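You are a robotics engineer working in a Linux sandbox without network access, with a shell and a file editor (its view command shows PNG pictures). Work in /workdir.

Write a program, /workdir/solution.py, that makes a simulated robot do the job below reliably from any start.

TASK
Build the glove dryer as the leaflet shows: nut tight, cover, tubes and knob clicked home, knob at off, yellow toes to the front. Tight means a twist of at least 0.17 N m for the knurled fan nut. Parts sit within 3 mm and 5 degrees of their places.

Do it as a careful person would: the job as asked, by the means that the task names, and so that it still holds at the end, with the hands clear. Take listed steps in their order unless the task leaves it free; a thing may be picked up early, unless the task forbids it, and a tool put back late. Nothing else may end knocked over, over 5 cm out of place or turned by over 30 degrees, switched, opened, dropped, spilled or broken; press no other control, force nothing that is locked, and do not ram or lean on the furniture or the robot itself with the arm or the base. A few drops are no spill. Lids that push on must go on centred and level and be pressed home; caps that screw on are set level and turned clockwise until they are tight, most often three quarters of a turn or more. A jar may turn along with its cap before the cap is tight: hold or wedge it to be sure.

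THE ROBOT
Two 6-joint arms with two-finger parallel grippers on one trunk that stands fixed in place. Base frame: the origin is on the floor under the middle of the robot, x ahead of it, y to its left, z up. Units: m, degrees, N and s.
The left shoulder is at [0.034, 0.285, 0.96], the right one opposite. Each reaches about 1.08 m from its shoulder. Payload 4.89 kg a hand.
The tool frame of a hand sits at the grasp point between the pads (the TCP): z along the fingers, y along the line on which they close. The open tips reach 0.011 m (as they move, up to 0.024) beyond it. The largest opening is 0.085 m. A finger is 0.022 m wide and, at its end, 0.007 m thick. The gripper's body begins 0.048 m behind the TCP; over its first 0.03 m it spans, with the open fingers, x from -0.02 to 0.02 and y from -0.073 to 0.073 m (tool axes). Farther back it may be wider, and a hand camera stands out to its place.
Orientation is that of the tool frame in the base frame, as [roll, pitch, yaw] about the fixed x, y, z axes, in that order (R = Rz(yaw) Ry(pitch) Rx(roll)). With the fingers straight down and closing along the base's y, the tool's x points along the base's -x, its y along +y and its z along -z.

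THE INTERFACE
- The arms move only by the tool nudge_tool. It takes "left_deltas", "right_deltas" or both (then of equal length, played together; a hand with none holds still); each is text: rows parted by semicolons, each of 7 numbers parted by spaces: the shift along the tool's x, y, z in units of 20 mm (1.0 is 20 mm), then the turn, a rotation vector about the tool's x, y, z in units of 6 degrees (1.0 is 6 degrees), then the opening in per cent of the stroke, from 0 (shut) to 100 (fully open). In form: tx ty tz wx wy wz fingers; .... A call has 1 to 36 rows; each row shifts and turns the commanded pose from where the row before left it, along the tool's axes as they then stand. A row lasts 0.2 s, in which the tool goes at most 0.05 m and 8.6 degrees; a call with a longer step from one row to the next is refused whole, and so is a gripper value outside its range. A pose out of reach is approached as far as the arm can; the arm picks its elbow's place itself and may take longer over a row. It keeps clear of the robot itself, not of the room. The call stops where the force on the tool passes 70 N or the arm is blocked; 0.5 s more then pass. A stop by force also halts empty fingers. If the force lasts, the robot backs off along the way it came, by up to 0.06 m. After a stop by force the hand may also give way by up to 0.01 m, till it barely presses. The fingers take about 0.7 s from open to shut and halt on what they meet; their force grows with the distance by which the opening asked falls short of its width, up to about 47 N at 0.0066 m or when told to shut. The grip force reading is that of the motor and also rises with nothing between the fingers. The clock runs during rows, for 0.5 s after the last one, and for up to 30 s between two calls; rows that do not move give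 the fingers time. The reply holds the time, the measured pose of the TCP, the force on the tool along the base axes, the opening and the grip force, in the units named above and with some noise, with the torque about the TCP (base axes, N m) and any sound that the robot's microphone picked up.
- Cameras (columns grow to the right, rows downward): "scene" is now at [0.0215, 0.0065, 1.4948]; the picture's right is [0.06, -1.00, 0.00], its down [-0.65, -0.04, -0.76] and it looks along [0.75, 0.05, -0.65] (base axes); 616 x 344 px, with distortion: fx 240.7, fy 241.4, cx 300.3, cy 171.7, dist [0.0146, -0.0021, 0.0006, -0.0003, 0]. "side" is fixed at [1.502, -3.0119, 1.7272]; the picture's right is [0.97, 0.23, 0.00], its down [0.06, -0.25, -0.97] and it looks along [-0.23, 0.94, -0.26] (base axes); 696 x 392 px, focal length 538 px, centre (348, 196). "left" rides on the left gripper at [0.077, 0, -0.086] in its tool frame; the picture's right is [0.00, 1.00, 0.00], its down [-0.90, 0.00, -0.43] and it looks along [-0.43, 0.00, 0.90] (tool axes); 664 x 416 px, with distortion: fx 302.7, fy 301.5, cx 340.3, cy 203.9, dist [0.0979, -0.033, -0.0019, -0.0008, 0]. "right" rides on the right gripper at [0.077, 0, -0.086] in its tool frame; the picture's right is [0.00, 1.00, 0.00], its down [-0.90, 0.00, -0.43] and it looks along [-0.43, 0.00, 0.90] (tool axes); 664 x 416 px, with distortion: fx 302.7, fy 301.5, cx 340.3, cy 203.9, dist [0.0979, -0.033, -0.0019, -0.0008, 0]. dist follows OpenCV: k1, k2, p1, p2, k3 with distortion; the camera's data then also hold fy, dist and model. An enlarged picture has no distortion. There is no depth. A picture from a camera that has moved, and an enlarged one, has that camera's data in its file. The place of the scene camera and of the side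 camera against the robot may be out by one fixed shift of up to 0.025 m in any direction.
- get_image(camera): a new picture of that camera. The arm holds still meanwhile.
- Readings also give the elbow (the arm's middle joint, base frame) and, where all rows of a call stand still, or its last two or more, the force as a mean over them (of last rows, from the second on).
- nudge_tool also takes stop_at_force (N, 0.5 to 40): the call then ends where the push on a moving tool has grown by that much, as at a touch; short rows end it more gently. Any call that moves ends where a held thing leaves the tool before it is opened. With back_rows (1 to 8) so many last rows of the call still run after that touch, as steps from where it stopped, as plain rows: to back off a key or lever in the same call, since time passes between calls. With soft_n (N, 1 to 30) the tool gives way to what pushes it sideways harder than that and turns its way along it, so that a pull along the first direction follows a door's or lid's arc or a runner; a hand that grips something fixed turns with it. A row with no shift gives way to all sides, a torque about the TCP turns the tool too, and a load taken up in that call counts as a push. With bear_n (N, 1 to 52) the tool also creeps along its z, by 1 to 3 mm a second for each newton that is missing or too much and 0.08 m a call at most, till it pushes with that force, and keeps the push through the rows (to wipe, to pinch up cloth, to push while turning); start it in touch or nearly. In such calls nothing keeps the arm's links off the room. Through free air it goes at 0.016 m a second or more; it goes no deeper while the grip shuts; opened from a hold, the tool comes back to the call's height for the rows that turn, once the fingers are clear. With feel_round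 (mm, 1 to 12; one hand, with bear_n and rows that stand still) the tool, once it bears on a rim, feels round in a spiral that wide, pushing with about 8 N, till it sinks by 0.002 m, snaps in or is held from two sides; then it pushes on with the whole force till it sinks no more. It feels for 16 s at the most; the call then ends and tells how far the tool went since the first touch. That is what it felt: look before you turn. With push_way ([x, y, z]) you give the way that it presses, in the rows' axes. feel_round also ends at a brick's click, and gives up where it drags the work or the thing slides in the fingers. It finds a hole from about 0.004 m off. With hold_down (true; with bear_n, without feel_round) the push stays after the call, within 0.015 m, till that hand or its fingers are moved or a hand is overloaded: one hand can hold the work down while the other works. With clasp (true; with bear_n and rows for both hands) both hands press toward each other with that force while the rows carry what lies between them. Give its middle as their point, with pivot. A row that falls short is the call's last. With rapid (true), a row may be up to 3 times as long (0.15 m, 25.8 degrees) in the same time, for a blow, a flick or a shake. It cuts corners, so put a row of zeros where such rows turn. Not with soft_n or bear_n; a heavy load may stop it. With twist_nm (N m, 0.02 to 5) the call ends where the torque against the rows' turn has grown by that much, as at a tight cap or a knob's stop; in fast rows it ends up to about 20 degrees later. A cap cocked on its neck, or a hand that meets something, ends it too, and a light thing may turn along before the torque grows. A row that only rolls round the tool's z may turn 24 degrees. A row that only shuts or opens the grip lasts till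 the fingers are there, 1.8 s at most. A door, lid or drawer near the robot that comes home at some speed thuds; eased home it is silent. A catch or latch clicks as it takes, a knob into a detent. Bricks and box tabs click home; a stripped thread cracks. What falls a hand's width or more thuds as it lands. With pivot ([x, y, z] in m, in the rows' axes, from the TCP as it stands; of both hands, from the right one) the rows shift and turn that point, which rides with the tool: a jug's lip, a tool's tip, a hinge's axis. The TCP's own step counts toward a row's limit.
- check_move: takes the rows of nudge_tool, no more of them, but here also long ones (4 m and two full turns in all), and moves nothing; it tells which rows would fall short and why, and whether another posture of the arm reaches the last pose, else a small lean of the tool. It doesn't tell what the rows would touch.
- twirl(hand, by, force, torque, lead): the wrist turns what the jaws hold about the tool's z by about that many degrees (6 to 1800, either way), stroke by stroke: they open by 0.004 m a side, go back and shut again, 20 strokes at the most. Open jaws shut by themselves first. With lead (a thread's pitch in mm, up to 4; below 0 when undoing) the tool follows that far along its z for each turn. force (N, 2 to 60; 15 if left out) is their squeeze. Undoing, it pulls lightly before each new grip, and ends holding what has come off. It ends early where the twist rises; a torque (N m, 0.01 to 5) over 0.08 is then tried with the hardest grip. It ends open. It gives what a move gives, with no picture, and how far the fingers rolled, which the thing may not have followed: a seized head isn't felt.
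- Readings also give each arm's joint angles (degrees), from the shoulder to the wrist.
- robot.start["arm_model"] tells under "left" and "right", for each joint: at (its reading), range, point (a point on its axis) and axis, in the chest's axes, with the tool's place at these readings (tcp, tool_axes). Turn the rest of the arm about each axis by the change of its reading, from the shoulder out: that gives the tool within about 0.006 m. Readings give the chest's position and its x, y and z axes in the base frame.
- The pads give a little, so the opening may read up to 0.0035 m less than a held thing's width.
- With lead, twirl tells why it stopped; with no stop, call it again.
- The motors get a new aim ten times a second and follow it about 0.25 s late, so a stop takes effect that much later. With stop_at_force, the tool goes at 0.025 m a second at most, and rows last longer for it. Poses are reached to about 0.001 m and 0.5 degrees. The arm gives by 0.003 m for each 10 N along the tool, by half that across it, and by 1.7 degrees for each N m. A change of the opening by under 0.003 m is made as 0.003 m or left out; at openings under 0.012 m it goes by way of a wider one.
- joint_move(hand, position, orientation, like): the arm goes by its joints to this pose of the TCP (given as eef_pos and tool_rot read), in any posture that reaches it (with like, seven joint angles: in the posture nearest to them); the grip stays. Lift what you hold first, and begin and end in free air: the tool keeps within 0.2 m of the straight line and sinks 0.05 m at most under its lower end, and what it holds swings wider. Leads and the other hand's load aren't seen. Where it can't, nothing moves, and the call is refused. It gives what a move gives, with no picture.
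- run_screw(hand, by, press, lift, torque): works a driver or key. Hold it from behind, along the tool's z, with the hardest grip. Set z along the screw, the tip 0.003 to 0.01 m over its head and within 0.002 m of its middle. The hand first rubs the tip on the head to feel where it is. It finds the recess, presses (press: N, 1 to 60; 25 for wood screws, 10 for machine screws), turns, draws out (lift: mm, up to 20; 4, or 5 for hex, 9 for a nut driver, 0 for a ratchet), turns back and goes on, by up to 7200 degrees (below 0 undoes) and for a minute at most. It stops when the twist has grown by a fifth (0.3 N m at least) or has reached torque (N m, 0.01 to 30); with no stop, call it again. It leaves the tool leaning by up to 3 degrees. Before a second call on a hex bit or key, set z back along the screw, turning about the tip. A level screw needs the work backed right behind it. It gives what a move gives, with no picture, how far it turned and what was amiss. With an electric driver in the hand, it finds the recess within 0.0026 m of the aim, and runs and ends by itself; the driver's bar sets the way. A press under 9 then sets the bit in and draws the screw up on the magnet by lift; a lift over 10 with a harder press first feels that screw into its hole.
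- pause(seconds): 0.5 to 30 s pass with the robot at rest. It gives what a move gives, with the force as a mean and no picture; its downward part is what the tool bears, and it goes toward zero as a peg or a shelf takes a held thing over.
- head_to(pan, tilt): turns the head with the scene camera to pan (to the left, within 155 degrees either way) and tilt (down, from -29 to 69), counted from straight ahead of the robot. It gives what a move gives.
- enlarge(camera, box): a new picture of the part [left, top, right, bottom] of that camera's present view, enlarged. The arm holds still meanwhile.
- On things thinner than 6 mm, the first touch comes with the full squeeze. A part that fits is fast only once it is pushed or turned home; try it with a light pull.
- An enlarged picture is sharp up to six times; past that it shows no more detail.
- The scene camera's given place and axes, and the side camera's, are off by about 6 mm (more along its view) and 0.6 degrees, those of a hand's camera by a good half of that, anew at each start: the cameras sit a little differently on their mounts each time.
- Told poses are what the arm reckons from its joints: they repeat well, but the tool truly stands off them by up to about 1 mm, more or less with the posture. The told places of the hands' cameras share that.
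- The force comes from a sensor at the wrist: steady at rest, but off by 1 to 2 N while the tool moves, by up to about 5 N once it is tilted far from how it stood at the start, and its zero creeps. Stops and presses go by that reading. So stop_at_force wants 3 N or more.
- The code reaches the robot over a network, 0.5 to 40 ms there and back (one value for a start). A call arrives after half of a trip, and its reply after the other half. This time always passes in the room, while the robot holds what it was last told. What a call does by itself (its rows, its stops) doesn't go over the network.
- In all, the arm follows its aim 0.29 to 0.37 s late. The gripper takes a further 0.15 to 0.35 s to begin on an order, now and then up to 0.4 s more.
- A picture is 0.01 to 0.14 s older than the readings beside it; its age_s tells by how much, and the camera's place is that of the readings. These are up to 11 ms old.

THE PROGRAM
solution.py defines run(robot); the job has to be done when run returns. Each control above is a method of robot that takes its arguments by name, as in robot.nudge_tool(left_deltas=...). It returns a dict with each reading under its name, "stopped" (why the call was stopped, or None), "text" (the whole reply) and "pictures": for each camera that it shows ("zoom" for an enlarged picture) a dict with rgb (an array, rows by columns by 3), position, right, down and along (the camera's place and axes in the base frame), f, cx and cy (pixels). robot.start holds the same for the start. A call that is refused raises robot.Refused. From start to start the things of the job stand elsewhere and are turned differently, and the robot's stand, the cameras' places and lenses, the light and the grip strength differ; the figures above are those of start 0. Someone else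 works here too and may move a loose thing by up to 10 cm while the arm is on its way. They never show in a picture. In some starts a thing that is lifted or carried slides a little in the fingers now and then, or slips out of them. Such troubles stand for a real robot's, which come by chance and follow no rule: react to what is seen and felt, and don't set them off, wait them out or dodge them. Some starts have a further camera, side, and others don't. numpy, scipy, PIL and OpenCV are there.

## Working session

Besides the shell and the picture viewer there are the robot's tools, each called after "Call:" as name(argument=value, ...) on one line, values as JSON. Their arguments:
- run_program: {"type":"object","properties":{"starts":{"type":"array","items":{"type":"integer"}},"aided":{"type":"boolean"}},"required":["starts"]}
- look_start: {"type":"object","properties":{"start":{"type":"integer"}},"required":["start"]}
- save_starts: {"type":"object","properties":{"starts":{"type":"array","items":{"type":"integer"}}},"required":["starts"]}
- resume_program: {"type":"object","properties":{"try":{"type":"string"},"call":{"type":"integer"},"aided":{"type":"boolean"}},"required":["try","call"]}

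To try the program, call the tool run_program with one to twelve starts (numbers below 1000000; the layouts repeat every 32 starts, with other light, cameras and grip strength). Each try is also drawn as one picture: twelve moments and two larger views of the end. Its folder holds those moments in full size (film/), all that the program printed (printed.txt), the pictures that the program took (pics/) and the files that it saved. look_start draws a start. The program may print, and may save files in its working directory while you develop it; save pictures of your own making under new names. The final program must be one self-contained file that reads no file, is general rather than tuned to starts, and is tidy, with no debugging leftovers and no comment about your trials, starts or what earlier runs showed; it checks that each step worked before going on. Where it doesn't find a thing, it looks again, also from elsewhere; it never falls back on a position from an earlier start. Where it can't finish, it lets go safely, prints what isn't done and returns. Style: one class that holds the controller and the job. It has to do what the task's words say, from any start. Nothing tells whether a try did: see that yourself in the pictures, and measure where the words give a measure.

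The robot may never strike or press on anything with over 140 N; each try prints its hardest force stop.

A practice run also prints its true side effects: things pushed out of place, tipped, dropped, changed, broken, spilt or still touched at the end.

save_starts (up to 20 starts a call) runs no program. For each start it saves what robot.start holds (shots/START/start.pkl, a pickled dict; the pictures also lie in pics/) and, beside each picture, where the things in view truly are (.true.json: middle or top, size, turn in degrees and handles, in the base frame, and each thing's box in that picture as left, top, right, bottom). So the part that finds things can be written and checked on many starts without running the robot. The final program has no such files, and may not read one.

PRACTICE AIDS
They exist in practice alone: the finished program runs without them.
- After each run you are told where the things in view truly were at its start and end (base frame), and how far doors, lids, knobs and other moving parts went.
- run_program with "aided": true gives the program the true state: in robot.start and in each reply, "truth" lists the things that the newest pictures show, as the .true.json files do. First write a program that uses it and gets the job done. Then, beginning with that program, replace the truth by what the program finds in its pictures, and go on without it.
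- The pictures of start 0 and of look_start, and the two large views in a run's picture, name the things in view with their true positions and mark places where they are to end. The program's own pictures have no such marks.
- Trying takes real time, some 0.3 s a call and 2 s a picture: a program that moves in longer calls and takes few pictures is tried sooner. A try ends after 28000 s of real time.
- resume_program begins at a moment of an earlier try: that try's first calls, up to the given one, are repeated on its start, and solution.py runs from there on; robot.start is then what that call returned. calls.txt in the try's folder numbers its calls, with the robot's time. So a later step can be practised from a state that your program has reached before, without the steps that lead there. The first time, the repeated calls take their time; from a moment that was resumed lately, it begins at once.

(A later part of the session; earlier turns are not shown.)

Call:
run_program(starts=[2010,2011,2012,2013,2014,2015,2016,2017,2018,2019])

```text
start 2010: the program ran to its end; ended at 1181 s after 652 calls; force stops 0; side effects: none; picture: runs/032_start2010/film.png
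truly, at the start (base frame, m): glove dryer base middle [0.867, -0.069, 0.787], turned -93.0 degrees; fan middle [0.665, 0.281, 0.749], turned -174.0 degrees; air filter middle [0.913, 0.516, 0.759], turned 12.0 degrees; scent cartridge middle [0.874, -0.275, 0.76], turned 11.0 degrees; seal collar middle [0.859, 0.346, 0.746], turned 81.0 degrees; boot nozzle middle [0.767, 0.439, 0.77], turned -93.0 degrees; seal collar middle [0.977, 0.236, 0.746], turned 155.0 degrees; boot nozzle middle [0.813, -0.298, 0.77], turned 5.0 degrees; seal collar middle [0.699, -0.09, 0.746], turned 49.0 degrees; glove nozzle middle [1.034, 0.026, 0.781], turned -94.0 degrees; seal collar middle [0.769, 0.363, 0.746], turned 40.0 degrees; glove nozzle middle [0.73, -0.326, 0.781], turned 127.0 degrees; knurled fan nut middle [0.698, 0.115, 0.745], turned 171.0 degrees; fan cover middle [0.688, -0.197, 0.77], turned 31.0 degrees; timer knob middle [0.68, 0.059, 0.748], turned -54.0 degrees; long air tube middle [0.999, 0.37, 0.758], turned 133.0 degrees
truly, at the end (base frame, m): glove dryer base middle [0.866, -0.07, 0.787], turned -92.0 degrees; fan middle [0.867, -0.069, 0.814], turned 155.0 degrees; air filter middle [0.867, -0.07, 0.82], turned -66.0 degrees; scent cartridge middle [0.939, -0.073, 0.821], turned 88.0 degrees; seal collar middle [0.81, -0.177, 0.807], turned 46.0 degrees; boot nozzle middle [0.91, 0.024, 0.963], turned -93.0 degrees; seal collar middle [0.925, 0.023, 0.807], turned 108.0 degrees; boot nozzle middle [0.902, -0.166, 0.963], turned -93.0 degrees; seal collar middle [0.917, -0.167, 0.807], turned 14.0 degrees; glove nozzle middle [0.819, 0.043, 0.915], turned -93.0 degrees; seal collar middle [0.819, 0.043, 0.807], turned -34.0 degrees; glove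 nozzle middle [0.81, -0.177, 0.915], turned -92.0 degrees; knurled fan nut middle [0.866, -0.07, 0.828], turned 147.0 degrees; fan cover middle [0.866, -0.07, 0.832], turned 29.0 degrees; timer knob middle [0.798, -0.067, 0.809], turned -94.0 degrees; long air tube middle [0.925, 0.023, 0.883], turned 169.0 degrees
trying again, as the fingers did not close on the glove nozzle as they should
trying again, as the short tube slipped out of the fingers
the glove dryer is built

start 2011: the program ran to its end; ended at 1063 s after 553 calls; force stops 0; side effects: none; picture: runs/032_start2011/film.png
truly, at the start (base frame, m): glove dryer base middle [0.897, -0.085, 0.787], turned -103.0 degrees; fan middle [0.737, 0.302, 0.749], turned -2.0 degrees; air filter middle [0.791, 0.412, 0.759], turned 95.0 degrees; scent cartridge middle [0.709, -0.056, 0.76], turned -98.0 degrees; seal collar middle [0.817, 0.531, 0.746], turned -75.0 degrees; boot nozzle middle [1.049, 0.461, 0.77], turned 155.0 degrees; seal collar middle [0.842, 0.224, 0.746], turned 8.0 degrees; boot nozzle middle [1.093, -0.349, 0.77], turned -90.0 degrees; seal collar middle [0.74, 0.153, 0.746], turned 54.0 degrees; glove nozzle middle [0.993, 0.302, 0.781], turned 134.0 degrees; seal collar middle [0.664, 0.142, 0.746], turned -9.0 degrees; glove nozzle middle [0.759, -0.34, 0.781], turned -124.0 degrees; knurled fan nut middle [0.648, 0.081, 0.745], turned 164.0 degrees; fan cover middle [0.688, -0.155, 0.77], turned 141.0 degrees; timer knob middle [0.66, 0.029, 0.748], turned -42.0 degrees; long air tube middle [0.923, 0.428, 0.758], turned -150.0 degrees
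truly, at the end (base frame, m): glove dryer base middle [0.896, -0.085, 0.787], turned -102.0 degrees; fan middle [0.896, -0.085, 0.814], turned -29.0 degrees; air filter middle [0.896, -0.086, 0.82], turned 51.0 degrees; scent cartridge middle [0.967, -0.101, 0.821], turned -103.0 degrees; seal collar middle [0.869, 0.033, 0.807], turned -147.0 degrees; boot nozzle middle [0.914, -0.187, 0.963], turned -103.0 degrees; seal collar middle [0.821, -0.181, 0.807], turned 65.0 degrees; boot nozzle middle [0.955, -0.001, 0.963], turned -103.0 degrees; seal collar middle [0.928, -0.19, 0.807], turned 11.0 degrees; glove nozzle middle [0.869, 0.033, 0.915], turned 78.0 degrees; seal collar middle [0.97, -0.005, 0.807], turned 144.0 degrees; glove nozzle middle [0.821, -0.182, 0.915], turned -102.0 degrees; knurled fan nut middle [0.896, -0.085, 0.828], turned 122.0 degrees; fan cover middle [0.896, -0.085, 0.832], turned 144.0 degrees; timer knob middle [0.829, -0.071, 0.809], turned -102.0 degrees; long air tube middle [0.929, -0.19, 0.883], turned 153.0 degrees
trying again, as the collar slipped out of the fingers
the glove dryer is built

start 2012: the program ran to its end; ended at 2052 s after 1624 calls; force stops 0; side effects: none; picture: runs/032_start2012/film.png
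truly, at the start (base frame, m): glove dryer base middle [0.856, -0.193, 0.787], turned -93.0 degrees; fan middle [0.857, 0.005, 0.749], turned -171.0 degrees; air filter middle [0.75, 0.42, 0.759], turned -84.0 degrees; scent cartridge middle [0.796, 0.036, 0.76], turned 90.0 degrees; seal collar middle [0.873, 0.333, 0.746], turned -125.0 degrees; boot nozzle middle [0.68, 0.174, 0.77], turned -124.0 degrees; seal collar middle [1.096, 0.328, 0.746], turned -158.0 degrees; boot nozzle middle [0.671, -0.473, 0.77], turned -83.0 degrees; seal collar middle [0.778, 0.234, 0.746], turned -41.0 degrees; glove nozzle middle [0.785, 0.324, 0.781], turned 100.0 degrees; seal collar middle [0.943, 0.167, 0.746], turned -50.0 degrees; glove nozzle middle [0.693, -0.391, 0.781], turned -87.0 degrees; knurled fan nut middle [0.798, 0.086, 0.745], turned -176.0 degrees; fan cover middle [0.679, -0.294, 0.77], turned 119.0 degrees; timer knob middle [0.703, -0.043, 0.748], turned -51.0 degrees; long air tube middle [1.003, 0.295, 0.81], turned 177.0 degrees
truly, at the end (base frame, m): glove dryer base middle [0.855, -0.192, 0.787], turned -92.0 degrees; fan middle [0.855, -0.192, 0.814], turned 112.0 degrees; air filter middle [0.855, -0.192, 0.82], turned -132.0 degrees; scent cartridge middle [0.928, -0.194, 0.821], turned -93.0 degrees; seal collar middle [0.907, -0.289, 0.807], turned -141.0 degrees; boot nozzle middle [0.68, 0.174, 0.77], turned -124.0 degrees; seal collar middle [0.799, -0.3, 0.807], turned -127.0 degrees; boot nozzle middle [0.671, -0.473, 0.77], turned -83.0 degrees; seal collar middle [0.915, -0.099, 0.807], turned -163.0 degrees; glove nozzle middle [0.785, 0.324, 0.781], turned 100.0 degrees; seal collar middle [0.807, -0.08, 0.807], turned -62.0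 degrees; glove nozzle middle [0.693, -0.391, 0.781], turned -87.0 degrees; fan cover middle [0.855, -0.192, 0.832], turned 131.0 degrees; timer knob middle [0.787, -0.189, 0.809], turned -93.0 degrees; long air tube middle [0.914, -0.099, 0.883], turned 144.0 degrees; long air tube middle [0.849, -0.409, 0.81], turned -174.0 degrees
trying again, as no long tube is in sight
trying again, as no long tube is in sight
trying again, as no long tube is in sight
trying again, as no long tube is in sight
trying again, as no long tube is in sight
trying again, as no long tube is in sight
trying again, as no long tube is in sight
trying again, as no long tube is in sight
trying again, as no long tube is in sight
trying again, as no long tube is in sight
trying again, as no long tube is in sight
stopped, as too many tries have failed; not done: short tube, long tube, glove nozzle, glove nozzle, boot nozzle, boot nozzle

start 2013: the program ran to its end; ended at 1087 s after 559 calls; force stops 0; side effects: none; picture: runs/032_start2013/film.png
truly, at the start (base frame, m): glove dryer base middle [0.937, -0.21, 0.787], turned 177.0 degrees; fan middle [0.832, 0.026, 0.749], turned 108.0 degrees; air filter middle [0.654, 0.143, 0.759], turned 103.0 degrees; scent cartridge middle [0.725, -0.253, 0.76], turned 4.0 degrees; seal collar middle [0.685, 0.415, 0.746], turned -81.0 degrees; boot nozzle middle [0.818, 0.367, 0.77], turned -58.0 degrees; seal collar middle [1.009, 0.341, 0.746], turned -161.0 degrees; boot nozzle middle [0.667, -0.432, 0.77], turned 15.0 degrees; seal collar middle [0.958, 0.424, 0.746], turned 155.0 degrees; glove nozzle middle [0.756, 0.202, 0.781], turned -74.0 degrees; seal collar middle [0.659, 0.287, 0.746], turned -38.0 degrees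; glove nozzle middle [0.848, -0.411, 0.781], turned 92.0 degrees; knurled fan nut middle [0.72, 0.06, 0.745], turned 47.0 degrees; fan cover middle [0.672, -0.324, 0.77], turned -175.0 degrees; timer knob middle [0.721, -0.055, 0.748], turned -77.0 degrees; long air tube middle [0.968, 0.185, 0.758], turned -95.0 degrees
truly, at the end (base frame, m): glove dryer base middle [0.936, -0.211, 0.787], turned 177.0 degrees; fan middle [0.935, -0.211, 0.814], turned 105.0 degrees; air filter middle [0.936, -0.211, 0.82], turned 86.0 degrees; scent cartridge middle [0.933, -0.283, 0.821], turned -3.0 degrees; seal collar middle [1.029, -0.27, 0.807], turned -124.0 degrees; boot nozzle middle [0.84, -0.245, 0.963], turned 177.0 degrees; seal collar middle [0.829, -0.153, 0.807], turned 165.0 degrees; boot nozzle middle [1.029, -0.255, 0.963], turned 177.0 degrees; seal collar middle [0.839, -0.261, 0.807], turned 167.0 degrees; glove nozzle middle [1.048, -0.165, 0.915], turned 179.0 degrees; seal collar middle [1.048, -0.164, 0.807], turned -137.0 degrees; glove nozzle middle [0.829, -0.154, 0.915], turned 176.0 degrees; knurled fan nut middle [0.936, -0.211, 0.828], turned 29.0 degrees; fan cover middle [0.936, -0.211, 0.832], turned -162.0 degrees; timer knob middle [0.94, -0.143, 0.809], turned 178.0 degrees; long air tube middle [1.028, -0.27, 0.883], turned -123.0 degrees
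trying again, as the glove nozzle cannot be put right
the glove dryer is built

start 2014: the program ran to its end; ended at 1179 s after 649 calls; force stops 0; side effects: none; picture: runs/032_start2014/film.png
truly, at the start (base frame, m): glove dryer base middle [0.908, -0.161, 0.787], turned -81.0 degrees; fan middle [0.655, 0.166, 0.749], turned -87.0 degrees; air filter middle [0.787, 0.386, 0.759], turned -100.0 degrees; scent cartridge middle [0.708, -0.156, 0.76], turned 175.0 degrees; seal collar middle [0.695, 0.421, 0.746], turned 167.0 degrees; boot nozzle middle [0.763, 0.279, 0.77], turned 28.0 degrees; seal collar middle [0.78, 0.175, 0.746], turned -90.0 degrees; boot nozzle middle [0.743, -0.46, 0.77], turned -94.0 degrees; seal collar middle [0.651, 0.058, 0.746], turned 92.0 degrees; glove nozzle middle [0.878, 0.384, 0.781], turned 58.0 degrees; seal collar middle [0.829, 0.071, 0.746], turned 2.0 degrees; glove nozzle middle [0.696, -0.377, 0.781], turned 175.0 degrees; knurled fan nut middle [0.722, 0.051, 0.745], turned -171.0 degrees; fan cover middle [0.684, -0.226, 0.77], turned 171.0 degrees; timer knob middle [0.677, -0.093, 0.748], turned -85.0 degrees; long air tube middle [0.969, 0.335, 0.758], turned 23.0 degrees
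truly, at the end (base frame, m): glove dryer base middle [0.907, -0.161, 0.787], turned -81.0 degrees; fan middle [0.906, -0.161, 0.814], turned -108.0 degrees; air filter middle [0.906, -0.16, 0.82], turned -106.0 degrees; scent cartridge middle [0.979, -0.151, 0.821], turned 99.0 degrees; seal collar middle [0.839, -0.06, 0.807], turned 131.0 degrees; boot nozzle middle [0.933, -0.061, 0.963], turned -81.0 degrees; seal collar middle [0.976, -0.247, 0.807], turned -112.0 degrees; boot nozzle middle [0.96, -0.249, 0.963], turned -81.0 degrees; seal collar middle [0.947, -0.058, 0.807], turned -65.0 degrees; glove nozzle middle [0.839, -0.061, 0.915], turned -82.0 degrees; seal collar middle [0.871, -0.278, 0.807], turned -4.0 degrees; glove nozzle middle [0.872, -0.277, 0.915], turned 99.0 degrees; knurled fan nut middle [0.907, -0.161, 0.828], turned 160.0 degrees; fan cover middle [0.907, -0.161, 0.832], turned 179.0 degrees; timer knob middle [0.84, -0.171, 0.809], turned -82.0 degrees; long air tube middle [0.975, -0.247, 0.883], turned 177.0 degrees
trying again, as the boot nozzle slipped out of the fingers
trying again, as the boot nozzle slipped out of the fingers
trying again, as the boot nozzle slipped out of the fingers
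the glove dryer is built

start 2015: the program ran to its end; ended at 1100 s after 574 calls; force stops 0; side effects: none; picture: runs/032_start2015/film.png
truly, at the start (base frame, m): glove dryer base middle [0.87, -0.075, 0.787], turned -90.0 degrees; fan middle [0.74, 0.197, 0.749], turned 3.0 degrees; air filter middle [0.732, 0.526, 0.759], turned 128.0 degrees; scent cartridge middle [0.78, -0.321, 0.76], turned 173.0 degrees; seal collar middle [0.67, 0.317, 0.746], turned 21.0 degrees; boot nozzle middle [0.887, 0.515, 0.77], turned -159.0 degrees; seal collar middle [0.842, 0.289, 0.746], turned -174.0 degrees; boot nozzle middle [1.033, -0.254, 0.77], turned 112.0 degrees; seal collar middle [0.829, 0.205, 0.746], turned -151.0 degrees; glove nozzle middle [1.105, 0.478, 0.781], turned 27.0 degrees; seal collar middle [0.818, 0.123, 0.746], turned 165.0 degrees; glove nozzle middle [0.697, -0.334, 0.781], turned 21.0 degrees; knurled fan nut middle [0.728, 0.093, 0.745], turned 23.0 degrees; fan cover middle [0.682, -0.217, 0.77], turned 167.0 degrees; timer knob middle [0.659, -0.042, 0.748], turned -39.0 degrees; long air tube middle [0.877, 0.41, 0.81], turned 159.0 degrees
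truly, at the end (base frame, m): glove dryer base middle [0.869, -0.075, 0.787], turned -90.0 degrees; fan middle [0.869, -0.076, 0.814], turned -19.0 degrees; air filter middle [0.868, -0.075, 0.82], turned 53.0 degrees; scent cartridge middle [0.943, -0.076, 0.821], turned -90.0 degrees; seal collar middle [0.924, -0.171, 0.807], turned 23.0 degrees; boot nozzle middle [0.909, 0.02, 0.963], turned -91.0 degrees; seal collar middle [0.925, 0.02, 0.807], turned 144.0 degrees; boot nozzle middle [0.909, -0.17, 0.963], turned -89.0 degrees; seal collar middle [0.818, -0.185, 0.807], turned 178.0 degrees; glove nozzle middle [0.817, -0.185, 0.915], turned 90.0 degrees; seal collar middle [0.818, 0.034, 0.807], turned -105.0 degrees; glove nozzle middle [0.818, 0.035, 0.915], turned 89.0 degrees; knurled fan nut middle [0.869, -0.075, 0.828], turned 78.0 degrees; fan cover middle [0.869, -0.075, 0.832], turned -178.0 degrees; timer knob middle [0.801, -0.075, 0.809], turned -90.0 degrees; long air tube middle [0.924, 0.02, 0.883], turned 129.0 degrees
trying again, as the fan nut slipped out of the fingers
the glove dryer is built

start 2016: the program ran to its end; ended at 1111 s after 554 calls; force stops 0; side effects: none; picture: runs/032_start2016/film.png
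truly, at the start (base frame, m): glove dryer base middle [0.881, -0.188, 0.787], turned -90.0 degrees; fan middle [0.661, 0.283, 0.749], turned -28.0 degrees; air filter middle [0.728, 0.401, 0.759], turned 95.0 degrees; scent cartridge middle [0.857, 0.11, 0.76], turned -65.0 degrees; seal collar middle [0.646, 0.467, 0.746], turned -117.0 degrees; boot nozzle middle [0.748, 0.219, 0.77], turned 150.0 degrees; seal collar middle [0.918, 0.093, 0.746], turned 14.0 degrees; boot nozzle middle [0.814, -0.444, 0.77], turned 122.0 degrees; seal collar middle [0.748, 0.113, 0.746], turned 139.0 degrees; glove nozzle middle [0.837, 0.019, 0.781], turned 79.0 degrees; seal collar middle [0.815, 0.326, 0.746], turned -125.0 degrees; glove nozzle middle [0.72, -0.428, 0.781], turned -69.0 degrees; knurled fan nut middle [0.713, -0.015, 0.745], turned 147.0 degrees; fan cover middle [0.73, -0.287, 0.77], turned -179.0 degrees; timer knob middle [0.733, -0.19, 0.748], turned -44.0 degrees; long air tube middle [0.988, 0.259, 0.758], turned -174.0 degrees
truly, at the end (base frame, m): glove dryer base middle [0.881, -0.188, 0.787], turned -90.0 degrees; fan middle [0.88, -0.188, 0.814], turned -72.0 degrees; air filter middle [0.882, -0.188, 0.82], turned 50.0 degrees; scent cartridge middle [0.955, -0.189, 0.821], turned -90.0 degrees; seal collar middle [0.936, -0.283, 0.807], turned -177.0 degrees; boot nozzle middle [0.921, -0.283, 0.963], turned -90.0 degrees; seal collar middle [0.83, -0.078, 0.807], turned -2.0 degrees; boot nozzle middle [0.921, -0.093, 0.963], turned -90.0 degrees; seal collar middle [0.937, -0.093, 0.807], turned 135.0 degrees; glove nozzle middle [0.829, -0.298, 0.915], turned 89.0 degrees; seal collar middle [0.83, -0.298, 0.807], turned -167.0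 degrees; glove nozzle middle [0.83, -0.078, 0.915], turned 90.0 degrees; knurled fan nut middle [0.881, -0.188, 0.828], turned 123.0 degrees; fan cover middle [0.881, -0.188, 0.832], turned -178.0 degrees; timer knob middle [0.813, -0.188, 0.809], turned -90.0 degrees; long air tube middle [0.936, -0.283, 0.883], turned 135.0 degrees
the glove dryer is built

start 2017: the program ran to its end; ended at 1052 s after 547 calls; force stops 0; side effects: none; picture: runs/032_start2017/film.png
truly, at the start (base frame, m): glove dryer base middle [0.89, -0.078, 0.787], turned -89.0 degrees; fan middle [0.887, 0.138, 0.749], turned -4.0 degrees; air filter middle [0.763, 0.453, 0.759], turned 170.0 degrees; scent cartridge middle [0.667, 0.157, 0.76], turned 35.0 degrees; seal collar middle [0.881, 0.244, 0.746], turned -80.0 degrees; boot nozzle middle [0.712, 0.327, 0.77], turned -62.0 degrees; seal collar middle [0.871, 0.452, 0.746], turned -74.0 degrees; boot nozzle middle [0.759, -0.291, 0.77], turned 94.0 degrees; seal collar middle [0.747, 0.236, 0.746], turned -28.0 degrees; glove nozzle middle [0.996, 0.177, 0.781], turned 113.0 degrees; seal collar middle [1.035, 0.303, 0.746], turned -140.0 degrees; glove nozzle middle [0.675, -0.366, 0.781], turned 109.0 degrees; knurled fan nut middle [0.688, 0.055, 0.745], turned -165.0 degrees; fan cover middle [0.736, -0.207, 0.77], turned -178.0 degrees; timer knob middle [0.736, 0.044, 0.748], turned -90.0 degrees; long air tube middle [0.959, 0.369, 0.758], turned -167.0 degrees
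truly, at the end (base frame, m): glove dryer base middle [0.889, -0.078, 0.787], turned -89.0 degrees; fan middle [0.89, -0.078, 0.814], turned 86.0 degrees; air filter middle [0.889, -0.078, 0.82], turned 126.0 degrees; scent cartridge middle [0.961, -0.076, 0.821], turned 91.0 degrees; seal collar middle [0.943, 0.018, 0.807], turned -121.0 degrees; boot nozzle middle [0.927, 0.018, 0.963], turned -89.0 degrees; seal collar middle [0.839, -0.188, 0.807], turned -134.0 degrees; boot nozzle middle [0.93, -0.172, 0.963], turned -89.0 degrees; seal collar middle [0.945, -0.172, 0.807], turned -85.0 degrees; glove nozzle middle [0.839, -0.188, 0.915], turned 92.0 degrees; seal collar middle [0.836, 0.031, 0.807], turned -150.0 degrees; glove nozzle middle [0.835, 0.031, 0.915], turned -88.0 degrees; knurled fan nut middle [0.889, -0.078, 0.828], turned -156.0 degrees; fan cover middle [0.889, -0.078, 0.832], turned -162.0 degrees; timer knob middle [0.821, -0.079, 0.809], turned -90.0 degrees; long air tube middle [0.946, -0.172, 0.883], turned 150.0 degrees
trying again, as the fingers did not close on the fan nut as they should
the glove dryer is built

start 2018: the program ran to its end; ended at 1140 s after 668 calls; force stops 0; side effects: none; picture: runs/032_start2018/film.png
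truly, at the start (base frame, m): glove dryer base middle [0.88, -0.215, 0.787], turned -45.0 degrees; fan middle [0.758, -0.366, 0.749], turned 126.0 degrees; air filter middle [0.457, 0.017, 0.759], turned 114.0 degrees; scent cartridge middle [0.688, -0.042, 0.76], turned 47.0 degrees; seal collar middle [0.587, 0.32, 0.746], turned 72.0 degrees; boot nozzle middle [0.419, 0.138, 0.77], turned 30.0 degrees; seal collar middle [0.75, 0.07, 0.746], turned -121.0 degrees; boot nozzle middle [0.998, -0.423, 0.77], turned 0.0 degrees; seal collar middle [0.555, -0.142, 0.746], turned -116.0 degrees; glove nozzle middle [0.865, 0.028, 0.781], turned 140.0 degrees; seal collar middle [0.6, 0.013, 0.746], turned -166.0 degrees; glove nozzle middle [0.912, -0.518, 0.781], turned -178.0 degrees; knurled fan nut middle [0.653, -0.302, 0.745], turned -121.0 degrees; fan cover middle [0.85, -0.429, 0.77], turned -142.0 degrees; timer knob middle [0.73, -0.284, 0.748], turned 13.0 degrees; long air tube middle [0.617, 0.218, 0.81], turned -119.0 degrees
truly, at the end (base frame, m): glove dryer base middle [0.88, -0.217, 0.787], turned -43.0 degrees; fan middle [0.88, -0.217, 0.814], turned 128.0 degrees; air filter middle [0.879, -0.217, 0.82], turned 86.0 degrees; scent cartridge middle [0.929, -0.164, 0.821], turned 137.0 degrees; seal collar middle [0.846, -0.113, 0.807], turned 46.0 degrees; boot nozzle middle [0.837, -0.124, 0.963], turned -41.0 degrees; seal collar middle [0.764, -0.181, 0.807], turned -148.0 degrees; boot nozzle middle [0.976, -0.251, 0.963], turned -45.0 degrees; seal collar middle [0.986, -0.241, 0.807], turned -82.0 degrees; glove nozzle middle [0.925, -0.33, 0.915], turned 137.0 degrees; seal collar middle [0.925, -0.329, 0.807], turned 166.0 degrees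; glove nozzle middle [0.763, -0.182, 0.915], turned 137.0 degrees; knurled fan nut middle [0.88, -0.217, 0.828], turned -129.0 degrees; fan cover middle [0.88, -0.217, 0.832], turned -124.0 degrees; timer knob middle [0.834, -0.267, 0.809], turned -43.0 degrees; long air tube middle [0.847, -0.112, 0.883], turned -146.0 degrees
the glove dryer is built

start 2019: the program ran to its end; ended at 985 s after 479 calls; force stops 0; side effects: none; picture: runs/032_start2019/film.png
truly, at the start (base frame, m): glove dryer base middle [0.87, -0.175, 0.787], turned -90.0 degrees; fan middle [0.665, 0.092, 0.749], turned -61.0 degrees; air filter middle [0.786, 0.43, 0.759], turned 17.0 degrees; scent cartridge middle [0.723, -0.173, 0.76], turned -60.0 degrees; seal collar middle [0.662, 0.232, 0.746], turned 124.0 degrees; boot nozzle middle [0.724, 0.351, 0.77], turned -95.0 degrees; seal collar middle [0.819, 0.056, 0.746], turned 4.0 degrees; boot nozzle middle [0.864, -0.42, 0.77], turned 73.0 degrees; seal collar middle [0.755, 0.243, 0.746], turned -114.0 degrees; glove nozzle middle [0.744, 0.06, 0.781], turned -117.0 degrees; seal collar middle [0.859, 0.164, 0.746], turned -37.0 degrees; glove nozzle middle [0.698, -0.36, 0.781], turned 160.0 degrees; knurled fan nut middle [0.671, -0.023, 0.745], turned -166.0 degrees; fan cover middle [0.669, -0.275, 0.77], turned 168.0 degrees; timer knob middle [0.665, -0.175, 0.748], turned 11.0 degrees; long air tube middle [0.959, 0.341, 0.758], turned -135.0 degrees
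truly, at the end (base frame, m): glove dryer base middle [0.869, -0.175, 0.787], turned -90.0 degrees; fan middle [0.869, -0.176, 0.814], turned -56.0 degrees; air filter middle [0.869, -0.175, 0.82], turned -104.0 degrees; scent cartridge middle [0.943, -0.176, 0.821], turned -89.0 degrees; seal collar middle [0.924, -0.081, 0.807], turned 78.0 degrees; boot nozzle middle [0.909, -0.27, 0.963], turned -89.0 degrees; seal collar middle [0.924, -0.27, 0.807], turned 47.0 degrees; boot nozzle middle [0.91, -0.08, 0.963], turned -91.0 degrees; seal collar middle [0.817, -0.065, 0.807], turned -143.0 degrees; glove nozzle middle [0.817, -0.285, 0.915], turned 90.0 degrees; seal collar middle [0.818, -0.285, 0.807], turned 99.0 degrees; glove nozzle middle [0.818, -0.066, 0.915], turned -91.0 degrees; knurled fan nut middle [0.869, -0.175, 0.828], turned -175.0 degrees; fan cover middle [0.869, -0.175, 0.832], turned -176.0 degrees; timer knob middle [0.801, -0.175, 0.809], turned -90.0 degrees; long air tube middle [0.924, -0.08, 0.883], turned 164.0 degrees
the glove dryer is built
```

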